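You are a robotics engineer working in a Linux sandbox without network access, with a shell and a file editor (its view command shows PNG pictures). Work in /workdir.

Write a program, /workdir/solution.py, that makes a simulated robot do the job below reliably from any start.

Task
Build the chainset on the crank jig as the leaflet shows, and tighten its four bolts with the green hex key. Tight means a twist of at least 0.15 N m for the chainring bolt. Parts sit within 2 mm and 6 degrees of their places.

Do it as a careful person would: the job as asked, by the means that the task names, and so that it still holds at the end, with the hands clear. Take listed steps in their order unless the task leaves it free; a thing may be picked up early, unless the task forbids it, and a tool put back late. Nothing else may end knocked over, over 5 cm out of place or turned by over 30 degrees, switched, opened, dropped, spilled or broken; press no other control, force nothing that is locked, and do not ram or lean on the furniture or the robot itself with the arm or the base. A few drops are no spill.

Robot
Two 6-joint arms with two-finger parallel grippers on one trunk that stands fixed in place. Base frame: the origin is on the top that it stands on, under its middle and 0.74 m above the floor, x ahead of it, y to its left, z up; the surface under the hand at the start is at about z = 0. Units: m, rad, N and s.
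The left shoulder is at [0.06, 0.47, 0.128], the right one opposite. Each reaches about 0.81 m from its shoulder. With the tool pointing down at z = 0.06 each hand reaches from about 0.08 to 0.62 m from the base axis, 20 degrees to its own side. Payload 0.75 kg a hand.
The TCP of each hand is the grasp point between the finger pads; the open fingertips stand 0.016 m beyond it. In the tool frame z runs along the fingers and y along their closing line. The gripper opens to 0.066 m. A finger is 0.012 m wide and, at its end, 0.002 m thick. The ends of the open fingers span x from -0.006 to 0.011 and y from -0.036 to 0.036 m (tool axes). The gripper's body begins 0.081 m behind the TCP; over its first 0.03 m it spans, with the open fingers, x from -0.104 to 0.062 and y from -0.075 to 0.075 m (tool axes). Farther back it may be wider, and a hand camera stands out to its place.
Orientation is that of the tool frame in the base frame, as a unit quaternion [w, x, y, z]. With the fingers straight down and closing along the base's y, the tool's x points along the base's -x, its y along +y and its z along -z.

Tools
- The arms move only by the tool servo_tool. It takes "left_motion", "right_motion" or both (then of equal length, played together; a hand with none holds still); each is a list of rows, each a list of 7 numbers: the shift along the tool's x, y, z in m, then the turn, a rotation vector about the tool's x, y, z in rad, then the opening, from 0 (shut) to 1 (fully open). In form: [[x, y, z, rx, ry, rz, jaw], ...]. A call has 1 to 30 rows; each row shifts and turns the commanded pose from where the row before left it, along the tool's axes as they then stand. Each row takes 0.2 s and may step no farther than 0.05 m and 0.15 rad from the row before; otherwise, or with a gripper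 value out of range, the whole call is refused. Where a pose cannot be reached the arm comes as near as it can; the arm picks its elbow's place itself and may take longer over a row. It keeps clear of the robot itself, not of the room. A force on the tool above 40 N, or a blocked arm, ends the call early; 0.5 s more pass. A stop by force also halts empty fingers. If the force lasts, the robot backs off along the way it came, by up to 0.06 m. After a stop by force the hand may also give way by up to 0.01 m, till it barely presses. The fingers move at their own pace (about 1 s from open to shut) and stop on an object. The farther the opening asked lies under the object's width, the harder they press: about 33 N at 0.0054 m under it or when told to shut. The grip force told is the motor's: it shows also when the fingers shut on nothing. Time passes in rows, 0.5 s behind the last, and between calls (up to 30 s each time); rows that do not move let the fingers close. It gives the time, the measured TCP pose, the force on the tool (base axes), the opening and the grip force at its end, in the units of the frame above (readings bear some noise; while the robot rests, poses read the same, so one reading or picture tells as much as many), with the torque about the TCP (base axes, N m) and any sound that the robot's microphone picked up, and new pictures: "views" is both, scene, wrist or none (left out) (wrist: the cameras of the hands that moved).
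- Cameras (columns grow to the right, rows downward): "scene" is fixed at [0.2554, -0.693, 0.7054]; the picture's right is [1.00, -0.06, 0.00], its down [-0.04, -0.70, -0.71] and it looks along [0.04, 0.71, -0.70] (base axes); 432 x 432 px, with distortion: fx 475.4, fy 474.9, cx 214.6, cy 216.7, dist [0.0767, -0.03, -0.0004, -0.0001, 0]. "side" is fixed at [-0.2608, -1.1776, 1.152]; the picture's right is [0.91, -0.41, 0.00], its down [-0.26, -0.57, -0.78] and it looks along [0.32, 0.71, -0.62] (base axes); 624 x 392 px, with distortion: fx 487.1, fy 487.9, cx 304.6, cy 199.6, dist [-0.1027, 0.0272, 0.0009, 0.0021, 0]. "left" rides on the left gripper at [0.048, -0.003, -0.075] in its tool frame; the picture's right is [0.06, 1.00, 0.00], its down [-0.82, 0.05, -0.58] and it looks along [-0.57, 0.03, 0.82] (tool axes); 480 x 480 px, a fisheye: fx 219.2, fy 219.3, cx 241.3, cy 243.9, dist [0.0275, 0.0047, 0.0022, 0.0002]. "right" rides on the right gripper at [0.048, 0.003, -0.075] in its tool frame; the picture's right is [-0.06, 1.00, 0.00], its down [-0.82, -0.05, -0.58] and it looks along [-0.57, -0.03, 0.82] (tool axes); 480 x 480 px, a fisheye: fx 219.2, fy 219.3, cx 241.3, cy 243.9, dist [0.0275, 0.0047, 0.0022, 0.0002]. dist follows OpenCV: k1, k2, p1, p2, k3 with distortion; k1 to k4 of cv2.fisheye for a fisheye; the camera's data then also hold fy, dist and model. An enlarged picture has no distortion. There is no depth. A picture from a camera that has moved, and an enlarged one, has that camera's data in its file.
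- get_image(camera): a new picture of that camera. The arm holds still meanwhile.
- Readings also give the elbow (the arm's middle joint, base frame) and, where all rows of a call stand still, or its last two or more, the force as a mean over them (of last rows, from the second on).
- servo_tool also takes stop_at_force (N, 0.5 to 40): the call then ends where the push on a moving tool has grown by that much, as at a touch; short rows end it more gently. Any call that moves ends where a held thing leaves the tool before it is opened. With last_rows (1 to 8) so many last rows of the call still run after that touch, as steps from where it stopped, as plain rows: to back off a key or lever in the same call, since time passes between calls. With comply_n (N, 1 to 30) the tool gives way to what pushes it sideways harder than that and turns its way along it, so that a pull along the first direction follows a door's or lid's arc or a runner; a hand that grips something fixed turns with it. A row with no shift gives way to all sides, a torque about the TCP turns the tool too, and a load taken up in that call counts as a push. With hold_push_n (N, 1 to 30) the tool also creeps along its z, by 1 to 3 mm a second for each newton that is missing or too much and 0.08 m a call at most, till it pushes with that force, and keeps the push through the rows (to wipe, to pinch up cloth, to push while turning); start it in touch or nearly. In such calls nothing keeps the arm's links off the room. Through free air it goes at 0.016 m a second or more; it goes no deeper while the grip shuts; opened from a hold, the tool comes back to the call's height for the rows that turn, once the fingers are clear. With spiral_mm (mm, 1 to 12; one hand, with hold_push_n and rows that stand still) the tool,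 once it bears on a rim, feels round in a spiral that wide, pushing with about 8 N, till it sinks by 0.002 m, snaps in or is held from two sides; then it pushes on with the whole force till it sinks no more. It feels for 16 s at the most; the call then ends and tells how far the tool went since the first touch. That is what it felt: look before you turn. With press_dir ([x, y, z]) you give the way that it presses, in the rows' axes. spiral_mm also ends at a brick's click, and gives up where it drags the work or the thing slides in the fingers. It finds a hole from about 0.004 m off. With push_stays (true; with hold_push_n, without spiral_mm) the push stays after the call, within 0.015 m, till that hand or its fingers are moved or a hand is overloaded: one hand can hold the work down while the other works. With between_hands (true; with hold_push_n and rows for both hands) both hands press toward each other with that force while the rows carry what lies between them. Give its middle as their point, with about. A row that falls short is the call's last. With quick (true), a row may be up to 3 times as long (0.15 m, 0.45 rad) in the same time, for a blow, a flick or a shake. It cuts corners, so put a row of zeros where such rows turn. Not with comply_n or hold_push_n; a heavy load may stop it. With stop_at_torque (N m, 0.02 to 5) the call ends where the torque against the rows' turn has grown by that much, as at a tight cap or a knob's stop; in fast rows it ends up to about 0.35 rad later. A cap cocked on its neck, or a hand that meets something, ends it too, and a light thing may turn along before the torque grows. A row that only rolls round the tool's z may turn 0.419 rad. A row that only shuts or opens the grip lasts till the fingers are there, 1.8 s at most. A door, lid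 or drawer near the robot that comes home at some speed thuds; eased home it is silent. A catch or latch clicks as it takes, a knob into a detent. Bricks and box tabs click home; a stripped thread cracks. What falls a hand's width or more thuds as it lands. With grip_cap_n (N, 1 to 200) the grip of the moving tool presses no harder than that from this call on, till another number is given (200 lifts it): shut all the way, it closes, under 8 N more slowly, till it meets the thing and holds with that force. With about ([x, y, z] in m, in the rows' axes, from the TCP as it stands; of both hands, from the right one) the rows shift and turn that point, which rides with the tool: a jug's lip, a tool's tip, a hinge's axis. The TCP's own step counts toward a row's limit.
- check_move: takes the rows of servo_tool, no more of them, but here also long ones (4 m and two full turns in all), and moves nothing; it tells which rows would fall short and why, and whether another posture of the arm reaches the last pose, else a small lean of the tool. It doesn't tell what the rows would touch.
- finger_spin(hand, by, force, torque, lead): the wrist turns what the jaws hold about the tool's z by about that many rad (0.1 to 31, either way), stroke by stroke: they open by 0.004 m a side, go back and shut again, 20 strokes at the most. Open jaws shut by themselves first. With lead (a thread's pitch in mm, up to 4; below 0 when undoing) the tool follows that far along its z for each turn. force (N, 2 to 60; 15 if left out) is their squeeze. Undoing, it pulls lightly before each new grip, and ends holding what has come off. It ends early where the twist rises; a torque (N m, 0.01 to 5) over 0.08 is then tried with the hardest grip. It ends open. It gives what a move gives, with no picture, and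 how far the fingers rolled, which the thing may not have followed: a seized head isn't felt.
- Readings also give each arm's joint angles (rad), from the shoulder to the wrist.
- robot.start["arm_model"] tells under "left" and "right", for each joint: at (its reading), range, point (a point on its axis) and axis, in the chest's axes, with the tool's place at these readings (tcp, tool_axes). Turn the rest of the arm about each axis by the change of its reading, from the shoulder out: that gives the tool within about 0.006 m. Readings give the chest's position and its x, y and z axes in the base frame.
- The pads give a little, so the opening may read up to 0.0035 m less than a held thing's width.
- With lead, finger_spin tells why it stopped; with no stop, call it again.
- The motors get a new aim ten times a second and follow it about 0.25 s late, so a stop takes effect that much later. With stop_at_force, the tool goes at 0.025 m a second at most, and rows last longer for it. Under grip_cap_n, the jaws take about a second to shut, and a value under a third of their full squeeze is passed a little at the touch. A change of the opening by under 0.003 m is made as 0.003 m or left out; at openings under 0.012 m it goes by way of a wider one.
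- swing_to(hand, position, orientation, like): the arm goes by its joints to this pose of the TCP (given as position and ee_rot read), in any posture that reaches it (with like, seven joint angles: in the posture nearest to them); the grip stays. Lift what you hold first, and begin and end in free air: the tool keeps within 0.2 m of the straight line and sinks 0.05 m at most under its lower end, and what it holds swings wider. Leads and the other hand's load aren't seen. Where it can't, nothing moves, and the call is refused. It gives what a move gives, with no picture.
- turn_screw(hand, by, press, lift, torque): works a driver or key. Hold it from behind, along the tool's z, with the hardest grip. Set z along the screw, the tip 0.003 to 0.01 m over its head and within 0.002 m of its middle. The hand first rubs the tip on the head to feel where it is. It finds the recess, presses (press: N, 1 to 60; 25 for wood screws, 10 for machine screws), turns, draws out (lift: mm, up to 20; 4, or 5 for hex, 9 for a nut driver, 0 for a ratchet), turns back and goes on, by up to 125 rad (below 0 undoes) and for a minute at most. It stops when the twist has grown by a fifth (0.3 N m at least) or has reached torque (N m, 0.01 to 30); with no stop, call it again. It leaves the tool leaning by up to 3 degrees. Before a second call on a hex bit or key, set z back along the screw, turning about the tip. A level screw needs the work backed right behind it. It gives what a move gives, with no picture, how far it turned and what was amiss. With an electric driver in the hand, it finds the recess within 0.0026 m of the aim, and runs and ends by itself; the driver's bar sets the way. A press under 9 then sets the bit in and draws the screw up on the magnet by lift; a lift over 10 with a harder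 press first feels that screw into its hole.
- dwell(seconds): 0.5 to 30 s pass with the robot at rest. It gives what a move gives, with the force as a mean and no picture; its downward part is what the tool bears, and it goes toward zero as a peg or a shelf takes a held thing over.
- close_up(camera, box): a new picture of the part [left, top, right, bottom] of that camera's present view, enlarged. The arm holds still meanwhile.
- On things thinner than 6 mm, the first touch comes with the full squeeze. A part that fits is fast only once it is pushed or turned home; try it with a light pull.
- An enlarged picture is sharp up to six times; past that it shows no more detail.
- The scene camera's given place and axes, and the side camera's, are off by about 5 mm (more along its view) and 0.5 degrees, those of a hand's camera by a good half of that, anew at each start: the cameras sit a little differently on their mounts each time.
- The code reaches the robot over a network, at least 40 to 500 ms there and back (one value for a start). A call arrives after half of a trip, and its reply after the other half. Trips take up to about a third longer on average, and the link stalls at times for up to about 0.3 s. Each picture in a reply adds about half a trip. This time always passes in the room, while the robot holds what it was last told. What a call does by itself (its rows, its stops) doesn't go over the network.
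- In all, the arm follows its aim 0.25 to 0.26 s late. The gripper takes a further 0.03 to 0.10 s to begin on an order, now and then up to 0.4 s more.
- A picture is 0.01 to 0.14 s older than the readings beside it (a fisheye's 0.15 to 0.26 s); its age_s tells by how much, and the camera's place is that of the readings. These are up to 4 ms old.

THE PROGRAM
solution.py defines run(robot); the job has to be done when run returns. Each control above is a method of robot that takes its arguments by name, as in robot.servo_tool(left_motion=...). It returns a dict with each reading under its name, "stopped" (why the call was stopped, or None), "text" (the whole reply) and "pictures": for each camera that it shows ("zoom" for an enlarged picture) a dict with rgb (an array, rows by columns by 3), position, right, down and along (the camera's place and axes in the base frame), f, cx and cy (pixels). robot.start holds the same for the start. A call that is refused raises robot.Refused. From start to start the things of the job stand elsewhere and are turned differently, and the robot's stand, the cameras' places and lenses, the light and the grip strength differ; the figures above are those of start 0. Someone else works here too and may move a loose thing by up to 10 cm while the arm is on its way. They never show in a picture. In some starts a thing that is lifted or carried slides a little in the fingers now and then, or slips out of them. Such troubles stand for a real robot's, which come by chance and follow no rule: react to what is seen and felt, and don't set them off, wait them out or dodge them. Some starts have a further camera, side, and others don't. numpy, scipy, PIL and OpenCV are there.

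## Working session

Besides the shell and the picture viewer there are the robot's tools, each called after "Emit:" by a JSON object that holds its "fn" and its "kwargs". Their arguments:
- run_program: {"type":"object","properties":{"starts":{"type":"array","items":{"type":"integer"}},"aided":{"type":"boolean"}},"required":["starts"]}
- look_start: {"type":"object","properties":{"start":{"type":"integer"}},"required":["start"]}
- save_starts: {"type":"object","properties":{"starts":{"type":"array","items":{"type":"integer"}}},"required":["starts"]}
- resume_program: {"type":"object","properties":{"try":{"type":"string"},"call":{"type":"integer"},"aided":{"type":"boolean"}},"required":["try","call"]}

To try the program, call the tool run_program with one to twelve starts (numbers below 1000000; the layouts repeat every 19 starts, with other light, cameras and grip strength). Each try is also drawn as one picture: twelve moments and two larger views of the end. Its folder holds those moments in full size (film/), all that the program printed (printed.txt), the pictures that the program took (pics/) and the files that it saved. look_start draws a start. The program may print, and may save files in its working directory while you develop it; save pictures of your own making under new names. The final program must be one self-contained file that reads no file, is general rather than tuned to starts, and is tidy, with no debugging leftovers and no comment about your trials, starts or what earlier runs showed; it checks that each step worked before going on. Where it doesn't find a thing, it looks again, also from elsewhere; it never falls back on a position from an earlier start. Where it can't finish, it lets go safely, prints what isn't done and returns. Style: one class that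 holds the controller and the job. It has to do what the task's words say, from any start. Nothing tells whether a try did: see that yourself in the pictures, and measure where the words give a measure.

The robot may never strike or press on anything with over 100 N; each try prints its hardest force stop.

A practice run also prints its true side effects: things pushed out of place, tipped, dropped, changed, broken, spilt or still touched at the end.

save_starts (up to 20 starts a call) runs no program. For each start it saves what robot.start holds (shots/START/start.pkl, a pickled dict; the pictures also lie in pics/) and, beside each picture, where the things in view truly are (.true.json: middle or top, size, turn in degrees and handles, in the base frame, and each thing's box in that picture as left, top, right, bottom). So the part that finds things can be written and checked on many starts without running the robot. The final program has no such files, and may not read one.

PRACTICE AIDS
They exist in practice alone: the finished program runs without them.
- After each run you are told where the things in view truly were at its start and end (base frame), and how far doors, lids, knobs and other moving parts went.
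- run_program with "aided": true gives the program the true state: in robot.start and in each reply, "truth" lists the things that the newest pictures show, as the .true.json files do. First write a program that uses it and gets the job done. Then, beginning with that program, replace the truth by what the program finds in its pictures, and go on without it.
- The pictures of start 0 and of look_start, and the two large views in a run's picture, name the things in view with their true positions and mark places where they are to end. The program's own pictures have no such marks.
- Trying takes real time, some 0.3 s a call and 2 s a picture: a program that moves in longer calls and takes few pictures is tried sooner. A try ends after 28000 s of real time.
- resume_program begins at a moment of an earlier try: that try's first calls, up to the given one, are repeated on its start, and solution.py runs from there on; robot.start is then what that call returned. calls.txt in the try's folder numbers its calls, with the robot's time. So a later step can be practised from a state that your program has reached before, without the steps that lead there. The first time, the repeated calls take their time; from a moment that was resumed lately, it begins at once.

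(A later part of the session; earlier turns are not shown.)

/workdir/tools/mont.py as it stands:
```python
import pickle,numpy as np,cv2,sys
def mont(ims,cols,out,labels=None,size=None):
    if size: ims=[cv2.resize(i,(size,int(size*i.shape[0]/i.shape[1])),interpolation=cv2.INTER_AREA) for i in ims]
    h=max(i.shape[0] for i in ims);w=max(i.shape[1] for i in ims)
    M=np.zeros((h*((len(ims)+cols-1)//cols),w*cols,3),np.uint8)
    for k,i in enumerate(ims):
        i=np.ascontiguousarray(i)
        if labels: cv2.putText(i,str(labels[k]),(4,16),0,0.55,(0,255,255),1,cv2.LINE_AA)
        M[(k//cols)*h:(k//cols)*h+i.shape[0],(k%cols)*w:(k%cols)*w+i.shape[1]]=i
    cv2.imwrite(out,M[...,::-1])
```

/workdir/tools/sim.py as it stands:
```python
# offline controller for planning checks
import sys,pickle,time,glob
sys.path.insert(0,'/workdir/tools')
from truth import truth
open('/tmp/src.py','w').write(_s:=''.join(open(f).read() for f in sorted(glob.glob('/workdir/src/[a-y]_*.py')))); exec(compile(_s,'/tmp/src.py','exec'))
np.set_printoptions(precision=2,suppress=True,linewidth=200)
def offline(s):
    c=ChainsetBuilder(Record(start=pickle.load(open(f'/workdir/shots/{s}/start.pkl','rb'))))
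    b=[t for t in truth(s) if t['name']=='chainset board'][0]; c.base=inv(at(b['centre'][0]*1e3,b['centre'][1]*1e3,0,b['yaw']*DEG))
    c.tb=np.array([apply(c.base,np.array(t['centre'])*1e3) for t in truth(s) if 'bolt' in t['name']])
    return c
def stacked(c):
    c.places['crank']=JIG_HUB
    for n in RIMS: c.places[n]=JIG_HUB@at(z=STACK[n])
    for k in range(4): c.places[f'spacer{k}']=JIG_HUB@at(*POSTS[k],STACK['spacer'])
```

```bash
cd /workdir && cat src/i_bolts.py src/j_job.py src/z_run.py
```

```text
    # ------------------------------------------------------------ bolts and key

    def built(self, without):
        """The terrain as it will be with the rings on the crank."""
        places = {**self.places, **{name: seats_of(kind_of(name), post)[0][0] for name, post in ORDER}}
        return terrain([piece(name, pose) for name, pose in places.items() if name != without] + self.fixtures())

    def clear_away(self, name):
        """Takes a bolt one step away from where the rings would shut it in; true once it lies clear."""
        holder, ground = next((arm for arm in self.arms.values() if arm.held == name), None), self.built(name)
        if holder:
            self.lay_down(holder, self.stopovers(name, seats_of('bolt', BOLTS[name]), ground))
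        elif name not in self.places:
            self.search([name], self.lost[name], 50)
        else:
            now, then = ([pick.cost for pick in self.picks(name, g)] + [np.inf] for g in (self.ground([name]), ground))
            if then[0] <= max(now[0], 1.5):
                return True
            self.take(self.plan(name, self.stopovers(name, seats_of('bolt', BOLTS[name]), ground)))
        return False

    def check_height(self, arm, name):
        """Looks at a bolt in its post; gives how far it has yet to go down."""
        seat = self.places[name]
        self.check_place(arm, name, (0.1, 0.1, 2, 0.01, 0.01, 0.01))
        self.places[name] = at(z=(self.places[name] - seat)[2, 3]) @ seat
        return (self.places[name] - JIG_HUB)[2, 3] - BOLT_HOME

    def start_bolt(self, name):
        """Sets a bolt in its post and runs it nearly down with the fingers; true once that is done."""
        if not self.advance(name, seats_of('bolt', BOLTS[name])):
            return False
        arm = self.arms['left']
        self.park(self.other(arm))
        arm.jaw = 24

        def over_head(rise):
            return self.upright(arm, apply(self.places[name], (0, 0, BOLT_SHANK + 2 + TIP_Z + rise)), -2.75)

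        self.travel(arm, over_head(22))
        self.check_height(arm, name)
        self.slide(arm, over_head(2), 6)
        for _ in range(14):
            turn = min((self.check_height(arm, name) - 0.6) * 2 * np.pi / PITCH, 5.5)
            if turn < 1.2:
                break
            self.settle(arm, over_head(0), (0, 0, TIP_Z), (0.9, 1.3, 0.025, 0.15), tries=3)
            self.set_jaw(arm, 10)
            self.sink(arm, over_head(-1.2), 0.3, 1)
            self.twist(arm, turn)
            self.set_jaw(arm, 22)
            self.twist(arm, -turn)
        self.slide(arm, over_head(22), 6)
        return turn < 1.2

    def hand_over(self, giver):
        """Passes the key, upright, between the right hand at its handle's end and the left hand above it."""
        taker, (left, right) = self.other(giver), self.arms.values()
        options, home = [], bearing((self.foot(right) - self.foot(left))[:3, 3])
        for number, (tool, width, cost) in enumerate(pinches('key', np.eye(4), taker is left)):
            tools = {taker.side: tool, giver.side: inv(giver.grip)}
            if tools['left'][:3, 0] @ tools['right'][:3, 3] > 5:
                for x, y, turn in itertools.product(range(-180, 61, 40), (0, 50), (0, 0.3, -0.3, 0.6, -0.6)):
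                    key = at(x, y, 100, home + turn - bearing(-tools['right'][:3, 2]))
                    strain = self.strain(left, key @ tools['left'], 45) + sum(
                        self.strain(right, key @ tools['right'] @ at(z=-back), 0) for back in (0, 90))
                    options.append(Record(cost=cost + strain + abs(turn) / 2, arm=taker, name='key', number=number,
                                          key=key, tool=tool, width=width, gap=8, from_top=taker is left))
        pick = min(options, key=lambda option: option.cost)
        self.park(taker)
        self.travel(giver, pick.key @ inv(giver.grip))
        self.check_load(giver, pick.key)
        self.places['key'] = self.tool(giver) @ giver.grip
        pick.tool, taker.jaw = self.places['key'] @ pick.tool, 40
        aside = {'left': at(-80, 0, 45), 'right': frame(90 * way_out(self.tool(right) if giver is right else pick.tool))}
        self.travel(taker, aside[taker.side] @ pick.tool)
        self.slide(taker, frame(40 * way_out(pick.tool)) @ pick.tool, 15)
        self.pinch(pick)
        giver.held, parting = None, self.tool(giver)
        self.set_jaw(giver, 36)
        self.slide(giver, frame(40 * way_out(parting)) @ parting, 8)
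        self.slide(giver, aside[giver.side] @ parting, 15)
        self.park(giver)
        self.measure_grip(taker, self.photo(taker, outline('key', self.tool(taker) @ taker.grip), 20))

    def fetch_key(self):
        """Brings the key one step nearer to the left hand, which alone reaches all four bolts from above."""
        right = self.arms['right']
        if right.held:
            self.hand_over(right)
        elif 'key' in self.places:
            self.take(self.plan('key', seats_of('key')))
        else:
            self.advance('key', seats_of('key'))

    def tighten(self, name):
        """Sets the key in a bolt and gives it one stroke; true once the bolt is tight and down."""
        left, right = self.arms.values()
        if not left.held:
            return self.fetch_key()
        head = apply(self.places[name], (0, 0, BOLT_SHANK + BOLT_HEAD))

        def over_head(rise, roll=-2.3):
            return self.upright(left, head + rise * EZ, roll, carried=left.grip[:3, 3])

        self.travel(left, over_head(25, 0.6))
        self.stand_by(right, head)
        left.doubt = np.diag([1.5, 1, 2.5, 0.03, 0.05, 0.01]) ** 2
        for rise, roll in ((25, 0.6), (22, -0.9), (18, -2.3), (5, -2.3)):
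            self.slide(left, over_head(rise, roll), 30 if rise > 10 else 6)
            self.check_load(left, frame(head))
        if norm(left.grip[:2, 3]) > 7:
            return self.hand_over(left)
        if not self.thread(left, over_head(0) @ left.grip, 2, 0.6):
            return False
        self.sink(left, over_head(-7), 0.5, 1)
        while left.torque < TIGHT and left.joints[5] < 2.7:
            self.twist(left, 0.3 if left.torque < 0.15 else 0.1, left.grip[:3, 3])
        tight = left.torque >= TIGHT
        self.twist(left, -0.02 - 0.25 * left.torque, left.grip[:3, 3])
        self.slide(left, at(z=22) @ self.tool(left), 4, free=False)
        return self.check_height(right, name) < 1.5 and tight

    def put_key_back(self):
        left = self.arms['left']
        return self.hand_over(left) if left.held else self.advance('key', seats_of('key'))

    # ------------------------------------------------------------ the job

    def swing_aside(self):
        for side, arm in self.arms.items():
            turn = np.roll(Rotation.from_matrix(PARKED[side][:3, :3]).as_quat(), 1)
            self.note(self.robot.swing_to(hand=side, position=(PARKED[side][:3, 3] / 1000).tolist(), orientation=turn.tolist()))
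            arm.command = PARKED[side]

    def get_ready(self):
        """Finds the board, and learns how each arm's readings err."""
        pictures = self.robot.start['pictures']
        if not self.find_board(pictures):
            self.swing_aside()
            pictures = {name: self.robot.get_image(camera=name)['pictures'][name] for name in pictures}
            if not self.find_board(pictures):
                raise RuntimeError('the board is not to be seen')
        for side, arm in self.arms.items():
            self.take_bearings(arm, view_of(pictures[side]))
        self.swing_aside()
        for side, spots in (('left', ((-200, 0), (-60, 40), (-60, -70))), ('right', ((120, 0), (200, 40), (250, -60)))):
            arm = self.arms[side]
            self.park(self.other(arm))
            arm.jaw, studied = 40, 0
            for spot, roll, lean in zip(spots, (1.4, 0, -1.4), (0.1, 0.4, 0.2)):
                outward = np.r_[unit(spot - self.foot(arm)[:2, 3]), 0]
                poses = [self.upright(arm, np.r_[spot, 150] - back * outward, roll, lean) for back in (0, 40, -40, 80, 120, 160, 200)]
                self.travel(arm, max(poses, key=lambda pose: min(self.ease(arm, pose), 0.1)))
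                self.take_bearings(arm, self.photo(arm, self.camera(arm)[:3, 3] * (1, 1, 0), 150))
                studied += studied < 2 and self.study_fingers(arm)

    def find_bolts(self):
        self.search([name for name in BOLTS if name not in self.places], RACK, 220)
        return True

    def check_work(self):
        """Looks from above whether the chainset still sits down on its jig."""
        self.seated.discard('crank')
        return self.check_seat(self.hover(apply(JIG_HUB, MIDDLES['crank']), 230), 'crank', JIG_HUB)

    def steps(self):
        """The job in its order: what a step does, its method, and the method's arguments."""
        return [('finding the bolts', self.find_bolts),
                *[(f'laying {name} clear of the jig', self.clear_away, name) for name in BOLTS],
                *[(f'fitting {name}', self.advance, name, seats_of(kind_of(name), post)) for name, post in ORDER],
                *[(f'starting {name}', self.start_bolt, name) for name in BOLTS],
                *[(f'tightening {name}', self.tighten, name) for name in BOLTS],
                ('putting the key back', self.put_key_back),
                ('checking the chainset', self.check_work)]

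    def stand_clear(self):
        """Sets down whatever is still held, and takes both hands away."""
        for arm in sorted(self.arms.values(), key=lambda arm: bool(arm.held)):
            if arm.held:
                self.lay_down(arm, [])
            self.park(arm)
        return True

    def build(self):
        to_do = self.steps()
        try:
            self.get_ready()
            try:
                while to_do:
                    self.persist(*to_do[0][1:])
                    to_do.pop(0)
            finally:
                self.persist(self.stand_clear)
            print('The chainset is built and its four bolts are tight.')
        except (RuntimeError, self.robot.Refused) as trouble:
            print(f'Gave up, as {trouble}. Not done:', ', '.join(step[0] for step in to_do) or 'parking the hands')


def run(robot):
    ChainsetBuilder(robot).build()
```

```bash
cd /workdir && sed -n 105,157p src/b_parts.py; cat build.sh; cat tools/exp_all.py; cat tools/log.py; cat tools/ed.py; cat tools/tr.sh
```

```text
MIDDLES = {'crank': (50, 0, 6), **dict.fromkeys(RIMS, (0, 0, 1.5)), 'spacer': (0, 0, 2.5), 'bolt': (0, 0, 11),
           'key': (0, 0, 60)}
# How each part can rest on a level surface, and the yaws (in degrees) that tell its looks apart.
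RESTS = {'crank': [(at(-50), range(0, 360, 4))],
         **dict.fromkeys(RIMS, [(at(), range(0, 90, 5))]),
         'spacer': [(at(), [0]), (frame((-2.5, 0, 8.25), EY * np.pi / 2), range(0, 180, 10))],
         'bolt': [(frame((-11, 0, BOLT_RADIUS), EY * np.pi / 2), range(0, 360, 10)),
                  (frame((-10.4, 0, 2.8), EY * 71 * DEG), range(0, 360, 10)), (frame(18 * EZ, EX * np.pi), [0])],
         'key': [(frame((-60, 0, 3.2), EY * 87 * DEG), range(0, 360, 4))]}


def kind_of(name):
    return name.rstrip('0123456789')


def seats_of(kind, post=None):
    """The poses, alike by the part's symmetry, in which it belongs, each with a cost."""
    if kind not in STACK:
        return [(JIG_HUB if kind == 'crank' else KEY_STAND, 0)]
    if post is None:
        return [(JIG_HUB @ at(z=STACK[kind], yaw=k * np.pi / 2), 0.3 * bool(k)) for k in range(4)]
    return [(JIG_HUB @ at(*POSTS[post], STACK[kind], yaw * DEG), 0) for yaw in range(0, 360, 10)]


def holds(kind, pose):
    """Where a part at this pose can be pinched: point, closing direction, width, depths of the tips, and cost."""
    if kind in ROUND:
        upright = abs(pose[2, 2]) > 0.7
        ways = [polar(1, a * DEG) for a in range(0, 180, 15)] if upright else [np.cross(EZ, pose[:3, 2])]
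        if kind == 'spacer':
            return [(apply(pose, MIDDLES[kind]), way, 16.5, (3.5, 2.3), 0) for way in ways]
        found = [(apply(pose, (0, 0, BOLT_SHANK + BOLT_HEAD / 2)), way, 13, (5, 3.5), 0) for way in ways]
        return found + ([] if upright else [(apply(pose, (0, 0, 9)), pose[:3, 2], 18, (4,), 1.5)])
    if kind == 'crank':
        found = [((x, 0, 6), EY, 22.5, (8, 5.5), abs(x - 56) / 30) for x in (56, 70, 85)]
    else:
        inner, outer = RIMS[kind]
        found = [((*polar((inner + outer) / 2, a * DEG), 1.5), (*polar(1, a * DEG), 0), outer - inner, (5, 3, 1.4), 0.6)
                 for a in np.ravel(np.arange(0, 360, 90)[:, None] + RIM_SPOTS[kind])]
        if kind != 'small':
            found += [((*polar(45, a), 1.5), (*polar(1, a + np.pi / 2), 0), 19, (5, 3, 1.4), 0) for a in POST_ANGLES]
    return [(apply(pose, point), pose[:3, :3] @ closing, *rest) for point, closing, *rest in found]


def grip_of(kind, pose, tool):
    """A part's pose in the tool's frame; a round part is taken as turned with its x axis away from the wrist."""
    if kind == 'spacer' and pose[:3, 2] @ tool[:3, 2] > 0:
        pose = pose @ frame(5 * EZ, EX * np.pi)
    if kind in ROUND:
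        pose = pose @ at(yaw=bearing((inv(pose) @ tool)[:2, :3] @ (0.1, 0, 1)))
    return inv(tool) @ pose


#!/bin/sh
# usage: build.sh exp.py  (dev build) | build.sh (final build)
cd /workdir
if [ -n "$1" ]; then cat src/[a-y]_*.py tools/log.py "$1" > solution.py; else cat src/*.py > solution.py; fi
python3 -c "import ast;ast.parse(open('/workdir/solution.py').read())"
def body(robot):
    ChainsetBuilder(robot).build()
# ---- development logging (not part of the final program)
import pickle, time, traceback, sys, os
np.set_printoptions(precision=2, suppress=True, linewidth=200)
LOG, CALLS, LINES, OWNER, DEPTH, CHUNK, CLOCK = [], [0], [], [], [0], [0], [0.0]
D6 = np.repeat([1, 1 / DEG], 3)
def state_of(c, skip):
    state = {k: v for k, v in vars(c).items() if k not in skip}; keep = [(a.lens.rgb, a.lens.slopes) for a in c.arms.values()]
    for a in c.arms.values(): a.lens.rgb = a.lens.slopes = None
    out = pickle.dumps((CALLS[0], state))
    for a, k in zip(c.arms.values(), keep): a.lens.rgb, a.lens.slopes = k
    return out
_note = ChainsetBuilder.note
def note(self, r): OWNER[:] = [self]; return _note(self, r)
ChainsetBuilder.note = note
def short(x):
    if isinstance(x, (float, np.floating)): return '%.2f' % x
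    if isinstance(x, np.ndarray) and x.shape == (4, 4):
        return '<%.1f %.1f %.1f y%.0f t%.1f>' % (*x[:3, 3], bearing(x[:, 0] if abs(x[2, 2]) > .7 else x[:, 2]) / DEG, np.arccos(np.clip(x[2, 2], -1, 1)) / DEG)
    if isinstance(x, Record):
        if hasattr(x, 'side'): return x.side
        if hasattr(x, 'rgb'): return 'pic%d' % x.n
        if hasattr(x, 'number'): return 'pick(%s %s cost %.2f w%.0f gap%.1f tool%s)' % (x.arm.side, x.name, x.cost, x.width, x.gap, short(x.tool))
        if hasattr(x, 'seat'): return 'place(%.2f %s drop %s)' % (x.cost, short(x.seat), x.drop)
    if isinstance(x, dict): return '{}'
    if isinstance(x, np.ndarray) and x.size > 12: return 'arr'
    if isinstance(x, (list, tuple)): return '(' + ' '.join(short(v) for v in x[:(6 if len(x) <= 6 and not (x and isinstance(x[0], tuple)) else 1)]) + (' ..%d' % len(x) if len(x) > 6 else '') + ')'
    return str(x)
def say(*a):
    LINES.append(f'[{CALLS[0]} {CLOCK[0]:.0f}s] ' + ' ' * DEPTH[0] + ' '.join(short(x) for x in a))
def callers(n=4):
    f = sys._getframe(2); out = []
    while f and len(out) < n:
        if f.f_code.co_name not in ('<listcomp>', '<genexpr>', 'call', 'wrapped'): out.append(f.f_code.co_name)
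        f = f.f_back
    return '<'.join(out)
class Spy:
    def __init__(s, robot): s.robot = robot; s.start = robot.start; s.Refused = robot.Refused; s.last = robot.start
    def __getattr__(s, name):
        def call(**kw):
            r = getattr(s.robot, name)(**kw); CALLS[0] += 1
            e = dict(kind=name, n=CALLS[0], by=callers(6), kw={k: v for k, v in kw.items() if 'motion' not in k}, r={k: v for k, v in r.items() if k != 'pictures'})
            for k, p in (r.get('pictures') or {}).items():
                if OWNER: e['state'] = state_of(OWNER[0], ('robot', 'sightings'))
                p['n'] = CALLS[0]
                e['pic'] = {**p, 'rgb': cv2.imencode('.jpg', np.asarray(p['rgb'])[..., ::-1], [1, 96, cv2.IMWRITE_JPEG_SAMPLING_FACTOR, cv2.IMWRITE_JPEG_SAMPLING_FACTOR_444])[1]}
            if 'left_position' in r: s.last = r
            CLOCK[0] = r.get('clock', CLOCK[0])
            if r.get('stopped'): say('HALT', name, r['stopped'], e['by'])
            LOG.append(e)
            if len(LOG) > 600: dump()
            return r
        return call
_view_of, _match = view_of, match
def view_of(p):
    v = _view_of(p); v.n = p.get('n', 0); return v
def match(view, pieces, screens, pivot, prior, *a, **k):
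    m = _match(view, pieces, screens, pivot, prior, *a, **k)
    slim = lambda ps: [(p.name, p.pose, getattr(p.shape, 'opening', None)) for p in ps]
    LOG.append(dict(kind='match', n=view.n, by=callers(), pieces=slim(pieces), screens=slim(screens), pivot=pivot, prior=prior, m=vars(m)))
    say('~match', view.n, callers(1), pieces[0].name if len(pieces) == 1 else len(pieces), 'score', float(m.score), 'n', m.count, 'strain', float(m.strain), m.step * D6)
    return m
_shade = finger_shade
def finger_shade(opening, *a):
    p = _shade(opening, *a); p.shape.opening = opening; return p
def traced(name, after=None):
    f = getattr(ChainsetBuilder, name)
    def wrapped(self, *a, **k):
        n0, t0 = CALLS[0], time.process_time()
        if after is None: say('>' + name, *a, *k.values())
        DEPTH[0] += 1
        try: out = f(self, *a, **k)
        except RuntimeError as e:
            if not hasattr(e, 'told'): e.told = 1; say('MISHAP', e, 'in', name)
            raise
        finally: DEPTH[0] -= 1
        if after is None and out is not None: say('=' + name, out)
        elif after is True: say(name, *a, *k.values(), '->', out, '(cpu %.1f)' % (time.process_time() - t0))
        elif after: after(self, out, CALLS[0] - n0, *a, **k)
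        return out
    setattr(ChainsetBuilder, name, wrapped)
for n in 'search take approach thread fit_on lay_down let_go recover hand_over start_bolt tighten clear_away'.split(): traced(n)
for n in 'plan identify measure check_seat check_load check_height hover find_board travel'.split(): traced(n, True)
traced('stand_by', lambda s, out, n, arm, p: say('stand_by', arm, arm.watching, s.camera(arm)[:3, 3] - p))
traced('measure_grip', lambda s, out, n, arm, v: say('grip', arm.held, six_of(arm.grip) * D6))
traced('twist', lambda s, out, n, arm, by, *a: say('twist', by, 'torque', arm.torque, 'roll', arm.joints[5], s.tool(arm)))
traced('settle', lambda s, out, n, arm, goal, point, *a, **k: say('settle', arm.side, out, n, apply(s.tool(arm), point) - apply(goal, point)))
traced('sink', lambda s, out, n, arm, goal, *a, **k: say('sink', arm.side, n, (s.tool(arm) - goal)[:3, 3], 'F', s.robot.last[arm.side + '_contact_force']))
traced('set_jaw', lambda s, out, n, arm, o: say('jaw', arm.side, o, '->', arm.opening, 'F', s.robot.last[arm.side + '_grip_force']))
_steer = ChainsetBuilder.steer
def steer(self, arm, path, rest=1, free=True, **k):
    q0, d0 = arm.joints, arm.droop
    _steer(self, arm, path, rest, free, **k)
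    LOG.append(dict(kind='steer', n=CALLS[0], side=arm.side, by=callers(1), q0=q0, goal=path[-1], q=arm.joints, aim=backward(arm.side, arm.command), droop=d0, free=free, held=arm.held, len=len(path)))
ChainsetBuilder.steer = steer
def checkpoint(c, tag):
    open(f'ck_{CALLS[0]:04d}.pkl', 'wb').write(state_of(c, ('robot',))); say('CHECKPOINT', tag)
_persist = ChainsetBuilder.persist
def persist(self, step, *args):
    self.step_no = getattr(self, 'step_no', -1) + 1
    checkpoint(self, '%d %s' % (self.step_no, ([s[0] for s in self.steps()] + ['end'] * 9)[self.step_no])); return _persist(self, step, *args)
ChainsetBuilder.persist = persist
def restore(robot, pattern):
    import glob
    off = lambda state: max(np.abs(a.joints - read_joints(robot.start, h)).max() for h, a in state['arms'].items())
    f, (n, state) = min([(f, pickle.load(open(f, 'rb'))) for f in glob.glob(pattern)], key=lambda t: off(t[1][1]))
    c = ChainsetBuilder.__new__(ChainsetBuilder); vars(c).update(state); c.robot = robot; CALLS[0] = n; say('RESTORED', f, 1e3 * off(state))
    c.note(robot.start); return c
def carry_on(c, count=99):
    first = c.step_no; c.step_no -= 1
    try:
        for s in c.steps()[first:first + count]: c.persist(*s[1:])
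    finally: c.persist(c.stand_clear)
def dump():
    pickle.dump(LOG, open('log%02d.pkl' % CHUNK[0], 'wb')); CHUNK[0] += 1; LOG.clear(); open('trace.txt', 'w').write('\n'.join(LINES) + '\n')
def run(robot):
    t0 = time.time()
    try: body(Spy(robot))
    except Exception: traceback.print_exc(limit=-3); LINES.append(traceback.format_exc())
    dump(); print('real %.0f cpu %.0f mishaps %d' % (time.time() - t0, time.process_time(), sum('MISHAP' in l for l in LINES)))
def sub(f,a,b,n=1):
    s=open(f).read(); assert s.count(a)>=1,(f,a); open(f,'w').write(s.replace(a,b) if n==0 else s.replace(a,b,n))
def cut(f,a,b,new):
    s=open(f).read(); i=s.index(a); j=s.index(b,i) if b else len(s); open(f,'w').write(s[:i]+new+s[j:])
A,B,C,D,E,F,G,H,I,J=[f'/workdir/src/{n}.py' for n in 'a_geom b_parts c_vision d_arm e_core f_look g_move h_handle i_bolts j_job'.split()]
#!/bin/sh
# tr.sh RUN from to [exclude-regex]: trace between call numbers
awk -v a=$2 -v b=$3 '{n=substr($1,2)+0; if (n>=a && n<=b) print}' /workdir/runs/$1/trace.txt | grep -v "take_bearings\|~match [0-9]* measure \|${4:-@@@@}" | sed 's/  */ /g; s/(cpu [0-9.]*)//; s/ -> None//; s/ [0-9]*s\]/]/' | cut -c1-170
```

```bash
cd /workdir && cat tools/dry.py; cat tools/rep.py; cat tools/tt.py; cat tools/ov.py; ls; ls tries* runs* 2>/dev/null | tail -30
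```

```text
# kinematic dry run with perfect senses
exec(open('/workdir/tools/rep.py').read())
def lead(j,w): return np.zeros(6)
K=ChainsetBuilder
K.note=lambda s,r: r
_init=K.__init__
def init(s,robot):
    _init(s,robot)
    for h,a in s.arms.items(): a.joints=read_joints(robot.start,h); a.opening=66; a.torque=0; a.width=None
K.__init__=init
WARN=[]
def segs(c,arm):
    L=[l[:3,3] for l in c.links(arm,arm.joints)]; P=[L[1],L[2],L[3],L[3]+(L[6]-L[3])*.5]
    return np.vstack([np.linspace(a,b,12) for a,b in zip(P,P[1:])])
def play(c,arm,aims,rest=1):
    arm.watching=False; g=c.ground(['key'] if any(a.held=='key' for a in c.arms.values()) else [])[0]; by=callers(7); CALLS[0]+=1; CLOCK[0]+=.9+.2*(rest+len(aims)); worst={}
    for q in aims:
        if np.abs(q-arm.joints).max()>.45: worst['jump']=-np.abs(q-arm.joints).max()
        arm.joints=np.array(q); t=c.tool(arm); o=c.other(arm)
        for k,v in dict(body=headroom(g,apply(t,HAND_POINTS))-3,fing=headroom(g,apply(t,finger_points(round(max(arm.opening,arm.jaw)))))+(7 if 'thread' in by or 'start_bolt' in by and arm.jaw<11 and not arm.held else 1),
            hands=hands_apart(t,c.tool(o))-(3 if 'hand_over' in by else 35),links=cdist(segs(c,arm),np.vstack([segs(c,o),apply(c.tool(o),HAND_POINTS)])).min()-80,
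            mast=norm(segs(c,arm)[:,:2]-c.base[:2,3]).min()-70,lee=leeway(arm.side,arm.joints),linkg=headroom(g,segs(c,arm)[12:])-35).items():
            if v<0: worst[k]=min(worst.get(k,0),v)
    arm.command=forward(arm.side,arm.joints)
    if not arm.held: arm.opening=arm.jaw
    if arm.jaw<11: arm.opening=(arm.width or 13)-1
    if worst: say('WARN',arm.side,str({k:round(float(v),2) for k,v in worst.items()}),by); WARN.append(LINES[-1])
K.play=play
_pinch=K.pinch
def pinch(c,p): p.arm.width=p.width; _pinch(c,p)
K.pinch=pinch
def photo(c,arm,points,pad):
    s=c.sees(arm,c.tool(arm),np.atleast_2d(points),30).mean()
    if s<.25: say('WARN blind',arm.side,float(s),callers(5)); WARN.append(LINES[-1])
K.photo=photo
K.take_bearings=K.measure_grip=K.watch_load=lambda *a,**k:None
K.study_fingers=K.find_board=lambda *a:True
K.measure=lambda c,arm,v,name,guess,spread:(guess,1.)
K.identify=lambda c,arm,v,name,p,span:(c.places[name],1.)
def search(c,names,centre,spread):
    for n in names:
        p=c.truebolts.pop() if c.truebolts else at(*c.lost[n][:2],12,1.)@RESTS[kind_of(n)][0][0]; c.hover(apply(p,MIDDLES['bolt']),280); c.hover(apply(p,MIDDLES['bolt']),190); c.places[n]=p
K.search=search
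def swing(c):
    for h,a in c.arms.items(): a.joints=backward(h,PARKED[h]); a.command=PARKED[h]
K.swing_aside=swing
_twist=K.twist
def twist(c,arm,by,point=(0,0,0)):
    _twist(c,arm,by,point)
    if arm.held: arm.torque=max(0,arm.torque+by*.5) if by>0 else 0
    elif by>0:
        n=min(c.seated&set(BOLTS),key=lambda n:norm((c.places[n]-c.tool(arm))[:2,3])); c.places[n]=at(z=-by*PITCH/2/np.pi)@c.places[n]
K.twist=twist
exec(open('/workdir/tools/log.py').read())
def checkpoint(c,tag): say('CHECKPOINT',tag)
def true_poses(s,rng=None):
    out=[]
    for p,yaw,tilt in bolts_of(s):
        lv=12 if p[2]>14 else 0
        out.append(at(*p[:2],lv,rng.uniform(0,6.28))@RESTS['bolt'][2 if tilt>150 else 1 if tilt<80 else 0][0])
    while len(out)<4: out.append(at(140+30*len(out),-20,12,1.)@RESTS['bolt'][0][0])
    return out
if __name__=='__main__':
  import collections
  for s in map(int,sys.argv[1:]):
    LINES.clear(); WARN.clear(); LOG.clear(); CALLS[0]=0; CLOCK[0]=0; DEPTH[0]=0; t=time.time()
    c=offline(s%19); c.robot.last=collections.defaultdict(float); c.robot.Refused=KeyboardInterrupt; c.truebolts=true_poses(s,np.random.default_rng(s))
    try: c.build()
    except Exception: traceback.print_exc(limit=-4)
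    open(f'/tmp/dry{s}.txt','w').write('\n'.join(LINES)); print('==',s,'calls',CALLS[0],'clock %.0f cpu %.0f'%(CLOCK[0],time.time()-t),'laydowns',sum('>lay_down' in l for l in LINES))
    for l in ([l for l in LINES if 'MISHAP' in l][:3]+WARN[:6]): print('   ',' '.join(l.split())[:200])
    print('    warns',len(WARN),flush=True)
# replays controller states stored beside the pictures of a run
exec(open('/workdir/tools/sim.py').read())
from mont import mont
def load(run): return [l for f in sorted(glob.glob(f'/workdir/runs/{run}/log*.pkl')) for l in pickle.load(open(f,'rb'))]
def pic_view(l): return view_of({**l['pic'],'rgb':np.ascontiguousarray(cv2.imdecode(l['pic']['rgb'],1)[...,::-1])})
def state(l):
    c=ChainsetBuilder.__new__(ChainsetBuilder); vars(c).update(pickle.loads(l['state'])[1]); c.sightings=[]; return c,c.arms[l['kw']['camera']]
def bolts_of(s):
    T=truth(s%19); b=[t for t in T if t['name']=='chainset board'][0]; B=inv(at(b['centre'][0]*1e3,b['centre'][1]*1e3,0,b['yaw']*DEG))
    return [(apply(B,np.array(t['centre'])*1e3),t['yaw']-b['yaw'],t['tilt']) for t in T if 'bolt' in t['name']]
def overlay(view,pieces,screens=[],scale=2,color=(0,255,0),im=None):
    s=seen_edges(view,pieces,screens)
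    if im is None: im=cv2.resize(view.rgb,None,fx=scale,fy=scale,interpolation=cv2.INTER_CUBIC)
    for u in (project(view,s[:,:3])+.5)*scale-.5: cv2.circle(im,tuple(np.rint(u*16).astype(int)),int(10*scale//2+4),color,-1,cv2.LINE_AA,4)
    return im
def sheet(ims,c,name='ov'):
    ims=list(ims)
    while len(ims)%c: ims.append(np.zeros_like(ims[0]))
    cv2.imwrite(f'/workdir/pics/{name}.png',np.vstack([np.hstack(ims[i:i+c]) for i in range(0,len(ims),c)])[...,::-1])
def label(im,t,s=.45):
    im=np.ascontiguousarray(im); cv2.putText(im,t,(3,14),0,s,(0,0,0),3,cv2.LINE_AA); cv2.putText(im,t,(3,14),0,s,(255,255,0),1,cv2.LINE_AA); return im
def true_of(l,word):
    T=l['r'].get('truth') or []; b=[t for t in T if t['name']=='chainset board']
    if b: true_of.B=inv(at(b[0]['centre'][0]*1e3,b[0]['centre'][1]*1e3,0,b[0]['yaw']*DEG)); true_of.y=b[0]['yaw']
    return [(apply(true_of.B,np.array(t['centre'])*1e3),(t['yaw']-true_of.y+180)%360-180,t.get('tilt')) for t in T if word in t['name']]
# tt.py RUN word from to: true places (board frame) when they change
exec(open('/workdir/tools/rep.py').read())
L=load(sys.argv[1]); seen=set()
for l in L:
    if l['kind']=='close_up':
        T=true_of(l,sys.argv[2])
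        if int(sys.argv[3])<=l['n']<=int(sys.argv[4]):
            new=['(%.0f %.0f %.0f y%.0f t%s)'%(*p,y,t) for p,y,t in T]; out=[x for x in new if x not in seen]; seen|=set(new)
            if out: print(l['n'],*out)
exec(open('/workdir/tools/rep.py').read())
def things(slim,opening=20):
    out=[]
    for n,p,o in slim:
        if n=='hand': out.append(Record(name=n,shape=finger_shade(o or opening).shape,pose=p))
        elif n=='fingers': out.append(Record(name=n,shape=finger_outline(opening).shape,pose=p))
        else: out.append(piece(n,p))
    return out
def show(L,n,scale=2,raw=False):
    l=[l for l in L if l['kind']=='close_up' and l['n']==n][0]; v=pic_view(l); side=l['kw']['camera']
    op=state(l)[1].opening
    im=cv2.resize(v.rgb,None,fx=scale,fy=scale,interpolation=cv2.INTER_CUBIC)
    im=(255*(im/max(60,np.percentile(im,99.5))).clip(0,1)**.8).astype(np.uint8)
    if not raw:
      for m,c in zip([m for m in L if m['kind']=='match' and m['n']==n],[(0,255,0),(255,255,0),(0,255,255),(255,0,255)]*9):
        im=overlay(v,shifted(things(m['pieces'],op),m['m']['motion']),things(m['screens'],op),scale,c,im)
    return label(im,f"{n} {side} {l['by'][6:]}")
if __name__=='__main__':
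    L=load(sys.argv[1]); ns=sys.argv[2:]; sc=1.5 if len(ns)<=4 else 1
    ims=[show(L,int(n.rstrip('r')),sc,n.endswith('r')) for n in ns]
    sheet(ims,min(len(ns),2) if len(ns)<=4 else 3 if len(ns) in (5,6,9) else 4)
build.sh
exp.py
pics
runs
shots
solution.py
src
start0
tools
009_start2
009_start3
010_start0
010_start1
010_start3
010_start5
011_start0
012_start0
013_start0
014_start0
015_start0
016_start0
017_start0
018_start0
019_start0
020_start0
021_start20
021_start21
021_start23
021_start24
021_start26
021_start29
021_start32
021_start35
022_start0
022_start1
022_start2
022_start3
022_start4
022_start6
```

```bash
cd /workdir && grep -n "jaw left 10 \|check_height\|twist" runs/022_start1/trace.txt | sed 's/  */ /g' | cut -c1-150 | head -60; cat /tmp/b.py | head -60
```

```text
647:[327 569s] check_height left bolt0 -> 8.25 (cpu 0.4)
651:[329 571s] check_height left bolt0 -> 8.01 (cpu 0.4)
653:[330 573s] jaw left 10 -> 12.50 F 15.70
655:[332 578s] twist 5.50 torque 0.00 roll 2.69 <-7.6 -48.5 96.9 y47 t179.2>
657:[334 584s] twist -5.50 torque -0.01 roll -2.79 <-8.2 -48.3 94.9 y2 t179.1>
661:[335 584s] check_height left bolt0 -> 6.97 (cpu 0.4)
663:[339 590s] jaw left 10 -> 11.10 F 6.60
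665:[341 595s] twist 5.50 torque 0.01 roll 2.71 <-6.6 -47.1 96.5 y47 t178.9>
667:[343 601s] twist -5.50 torque 0.01 roll -2.78 <-7.6 -47.2 94.1 y2 t178.8>
671:[344 601s] check_height left bolt0 -> 6.10 (cpu 0.4)
673:[346 604s] jaw left 10 -> 12.00 F 10.70
675:[348 609s] twist 5.50 torque 0.01 roll 2.70 <-7.7 -47.5 95.3 y48 t179.8>
677:[350 615s] twist -5.50 torque -0.02 roll -2.79 <-7.7 -47.8 92.7 y2 t179.5>
681:[351 615s] check_height left bolt0 -> 4.42 (cpu 0.4)
683:[354 619s] jaw left 10 -> 12.30 F 10.60
685:[355 623s] twist 5.50 torque 0.03 roll 2.71 <-8.4 -48.2 92.6 y47 t179.8>
687:[357 629s] twist -5.50 torque -0.03 roll -2.78 <-8.8 -47.9 93.3 y2 t179.7>
691:[358 629s] check_height left bolt0 -> 3.13 (cpu 0.4)
693:[359 631s] jaw left 10 -> 12.50 F 15.80
695:[361 636s] twist 5.50 torque 0.04 roll 2.70 <-8.3 -47.6 91.7 y48 t179.7>
697:[363 642s] twist -5.50 torque -0.05 roll -2.78 <-9.7 -47.4 88.8 y2 t179.8>
701:[364 642s] check_height left bolt0 -> 2.36 (cpu 0.4)
703:[366 645s] jaw left 10 -> 12.50 F 12.10
705:[368 650s] twist 5.50 torque 0.04 roll 2.70 <-8.4 -47.7 89.9 y47 t179.8>
707:[370 656s] twist -5.50 torque 0.01 roll -2.79 <-8.6 -47.9 88.4 y2 t179.9>
711:[371 656s] check_height left bolt0 -> 1.16 (cpu 0.4)
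713:[373 659s] jaw left 10 -> 12.00 F 9.80
715:[374 662s] twist 2.81 torque 0.00 roll 0.00 <-8.9 -49.1 91.4 y-158 t179.5>
717:[376 666s] twist -2.81 torque -0.02 roll -2.79 <-7.4 -48.8 91.7 y2 t179.6>
721:[377 666s] check_height left bolt0 -> 0.26 (cpu 0.4)
exec(open('/workdir/tools/ov.py').read().split('if __name__')[0])
S=pickle.load(open('/tmp/boltpics.pkl','rb'))
def cat(m):
    b=m['by']
    return 'lie' if 'identify<check_place' in b else 'grip' if 'measure_grip' in b else 'watch' if 'watch' in b else 'seat' if 'check_seat' in b else 'height' if 'check_height' in b else None
bad={0:537,1:424,2:468,4:574,3:999}
S=[x for x in S if cat(x[2]) and x[1]['n']<bad[x[0]]]
G={k:[x for x in S if cat(x[2])==k] for k in ('lie','grip','watch','seat','height')}
G={k:v[::max(1,len(v)//14)] for k,v in G.items()}
for v in G.values():
    for s,p,m in v: p['view']=pic_view(p); m['scr']=things(m['screens'])
def reslope(v,sig,chroma,csig):
    smooth=cv2.GaussianBlur(v.rgb.astype(np.float32),(0,0),sig)
    light=cv2.blur(cv2.dilate(smooth,np.ones((7,7))),(3,3))+np.float32(.2*np.percentile(smooth,75)+6)
    sl=[cv2.Scharr(smooth,cv2.CV_32F,*o,scale=1/32)/light for o in ((1,0),(0,1))]
    sl=[s+chroma*cv2.GaussianBlur(s-s.mean(2,keepdims=True),(0,0),csig) for s in sl] if chroma>=0 else [s.mean(2,keepdims=True)-chroma*cv2.GaussianBlur(s-s.mean(2,keepdims=True),(0,0),csig) for s in sl]
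    v.slopes=sl; v.grain=np.percentile(np.sqrt((sl[0]**2+sl[1]**2).mean(2)),35); v.faint=.006+2*v.grain
def ev(neg=True):
    out=''; tot=[]
    for k,v in G.items():
        pos,ng,dep=[],[],[]
        for s,p,m in v:
            r=match(p['view'],things(m['pieces']),m['scr'],m['pivot'],m['prior']); pos.append(r.score)
            if neg:
                for d in ((17,0,0),(-12,-12,0)):
                    T=frame(d); ng.append(match(p['view'],shifted(things(m['pieces']),T),[],T@m['pivot'],m['prior']).score)
        tot+=pos; out+=f' | {k} {np.percentile(pos,10):.2f} {np.mean(pos):.2f}'+(f' n {np.mean(ng):.2f} {np.percentile(ng,95):.2f}' if neg else '')
    return '%.3f'%np.mean(tot)+out
def model(R=6.5,fil=.8,sock=3.85,sh=3.8,tip=2.85,ch=1.2,shw=.5,top=18,neck=10):
    return shape([prism([circle(tip)],0,ch,'foot',.5,weight=.7),prism([circle(sh)],ch,neck,'foot side',.5,fillet=.6,weight=shw),
      prism([circle(R)],neck,top-4,'foot side',.5),prism([circle(R),circle(4.5,hole=True)],top-4,top,'top side',.5,fillet=fil),prism([circle(5.2),circle(sock,hole=True)],top-4,top,'top',.5)])
def setv(*a):
    for v in G.values():
        for s,p,m in v: reslope(p['view'],*a)
```

```bash
cd /workdir && for s in 0 1 2 3 4; do echo "== $s"; awk '/CHECKPOINT [0-9]* starting bolt0/{f=1} f' runs/022_start$s/trace.txt | grep "=thread\|>thread\|MISHAP\|stand_by\|check_seat" | sed 's/  */ /g' | cut -c1-130 | head -24; done
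```

```text
== 0
[325 512s] stand_by left True [-150.79 -69.42 121.42]
[327 512s] >thread right <-8.1 -48.1 71.0 y-150 t0.0> 1.00 0.01
[334 518s] =thread True
[339 525s] check_seat right bolt0 <-8.1 -48.1 69.0 y-150 t0.0> -> True (cpu 0.4)
[412 687s] stand_by left True [-110.45 126.28 123.86]
[414 687s] >thread right <-61.9 -101.9 71.0 y120 t0.0> 1.00 0.01
[420 693s] =thread True
[425 700s] check_seat right bolt2 <-61.9 -101.9 69.0 y120 t0.0> -> True (cpu 0.4)
[500 845s] MISHAP bolt3 has moved in take
[519 875s] stand_by left True [-106.26 131.16 124.1 ]
[521 875s] >thread right <-8.1 -101.9 71.0 y120 t0.0> 1.00 0.01
[528 882s] =thread True
[533 889s] check_seat right bolt3 <-8.1 -101.9 69.0 y120 t0.0> -> False (cpu 0.5)
[536 901s] check_seat left bolt3 <-8.1 -101.9 69.0 y0 t0.0> -> False (cpu 0.3)
[549 923s] MISHAP the left arm did not finish a move in lay_down
[557 940s] MISHAP the left arm did not finish a move in set_jaw
[562 952s] MISHAP bolt3 is no longer where it was in take
[576 972s] MISHAP the left arm did not finish a move in travel
[624 1037s] MISHAP no hand can take the part where it lies in take
[627 1041s] MISHAP no hand can take the part where it lies in take
[630 1046s] MISHAP no hand can take the part where it lies in take
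[633 1050s] MISHAP no hand can take the part where it lies in take
== 1
[309 533s] stand_by left True [-124.27 -110.6 126.11]
[311 533s] >thread right <-8.1 -48.1 71.0 y-140 t0.0> 1.00 0.01
[317 540s] =thread True
[322 547s] check_seat right bolt0 <-8.1 -48.1 69.0 y-140 t0.0> -> True (cpu 0.5)
[382 682s] MISHAP bolt2 is no longer where it was in take
[406 735s] stand_by left True [-112.16 124.64 122.58]
[408 735s] >thread right <-61.9 -101.9 71.0 y120 t0.0> 1.00 0.01
[415 743s] =thread True
[420 751s] check_seat right bolt2 <-61.9 -101.9 69.0 y120 t0.0> -> False (cpu 0.4)
[423 763s] check_seat left bolt2 <-61.9 -101.9 69.0 y0 t0.0> -> False (cpu 0.4)
[453 813s] MISHAP no hand can take the part where it lies in take
[456 827s] MISHAP no hand can take the part where it lies in take
[459 840s] MISHAP no hand can take the part where it lies in take
[462 853s] MISHAP no hand can take the part where it lies in take
== 2
[448 823s] stand_by left True [ -76.71 -147.69 126.95]
[450 823s] >thread right <-8.1 -48.1 71.0 y-120 t0.0> 1.00 0.01
[457 831s] =thread True
[462 840s] check_seat right bolt0 <-8.1 -48.1 69.0 y-120 t0.0> -> False (cpu 0.4)
[467 860s] check_seat right bolt0 <-8.1 -48.1 69.0 y0 t0.0> -> False (cpu 0.3)
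[471 867s] MISHAP bolt0 is no longer where it was in take
[476 876s] check_seat right bolt0 <-8.1 -48.1 69.0 y0 t0.0> -> False (cpu 0.3)
[507 948s] MISHAP bolt0 is no longer where it was in take
[521 987s] MISHAP bolt0 is no longer where it was in take
[535 1025s] MISHAP bolt0 is no longer where it was in take
== 3
[286 499s] stand_by left True [-142.12 -86.93 130.44]
[288 499s] >thread right <-8.1 -48.1 71.0 y-140 t0.0> 1.00 0.01
[298 511s] =thread False
[304 515s] >thread right <-8.1 -48.1 71.0 y-140 t0.0> 1.00 0.01
[320 544s] =thread False
[326 548s] >thread right <-8.1 -48.1 71.0 y-140 t0.0> 1.00 0.01
[340 574s] =thread False
[346 578s] >thread right <-8.1 -48.1 71.0 y-140 t0.0> 1.00 0.01
[352 584s] =thread True
[357 592s] check_seat right bolt0 <-8.1 -48.1 69.0 y-140 t0.0> -> True (cpu 0.4)
[432 750s] MISHAP bolt2 is not to be seen in the fingers in measure_grip
[437 757s] MISHAP bolt2 is not to be seen in the fingers in measure_grip
[442 764s] MISHAP bolt2 is not to be seen in the fingers in measure_grip
[447 771s] MISHAP bolt2 is not to be seen in the fingers in measure_grip
== 4
[272 522s] stand_by left True [-107.4 -126.27 131.43]
[274 522s] >thread right <-8.1 -48.1 71.0 y-130 t0.0> 1.00 0.01
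[281 530s] =thread True
[286 539s] check_seat right bolt0 <-8.1 -48.1 69.0 y-130 t0.0> -> True (cpu 0.4)
[369 731s] stand_by left True [-128.43 102.71 131.15]
[371 731s] >thread right <-61.9 -101.9 71.0 y130 t0.0> 1.00 0.01
[378 740s] =thread True
[383 749s] check_seat right bolt2 <-61.9 -101.9 69.0 y130 t0.0> -> True (cpu 0.4)
[460 920s] stand_by left True [-122.66 111.41 130.23]
[462 920s] >thread right <-8.1 -101.9 71.0 y120 t0.0> 1.00 0.01
[469 929s] =thread True
[474 938s] check_seat right bolt3 <-8.1 -101.9 69.0 y120 t0.0> -> True (cpu 0.4)
[553 1115s] stand_by left True [-134.15 -93.36 130.43]
[555 1115s] >thread right <-61.9 -48.1 71.0 y-140 t0.0> 1.00 0.01
[563 1125s] =thread True
[568 1134s] check_seat right bolt1 <-61.9 -48.1 69.0 y-140 t0.0> -> False (cpu 0.4)
[573 1151s] check_seat left bolt1 <-61.9 -48.1 69.0 y0 t0.0> -> False (cpu 0.3)
[575 1157s] MISHAP bolt1 is no longer where it was in take
[580 1168s] check_seat left bolt1 <-61.9 -48.1 69.0 y0 t0.0> -> False (cpu 0.4)
[584 1176s] MISHAP bolt1 is no longer where it was in take
[589 1185s] check_seat left bolt1 <-61.9 -48.1 69.0 y0 t0.0> -> True (cpu 0.3)
[594 1199s] MISHAP bolt1 is no longer where it was in check_height
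[600 1213s] check_seat left bolt1 <-61.9 -48.1 69.0 y0 t0.0> -> False (cpu 0.4)
[602 1219s] MISHAP bolt1 is no longer where it was in take
```

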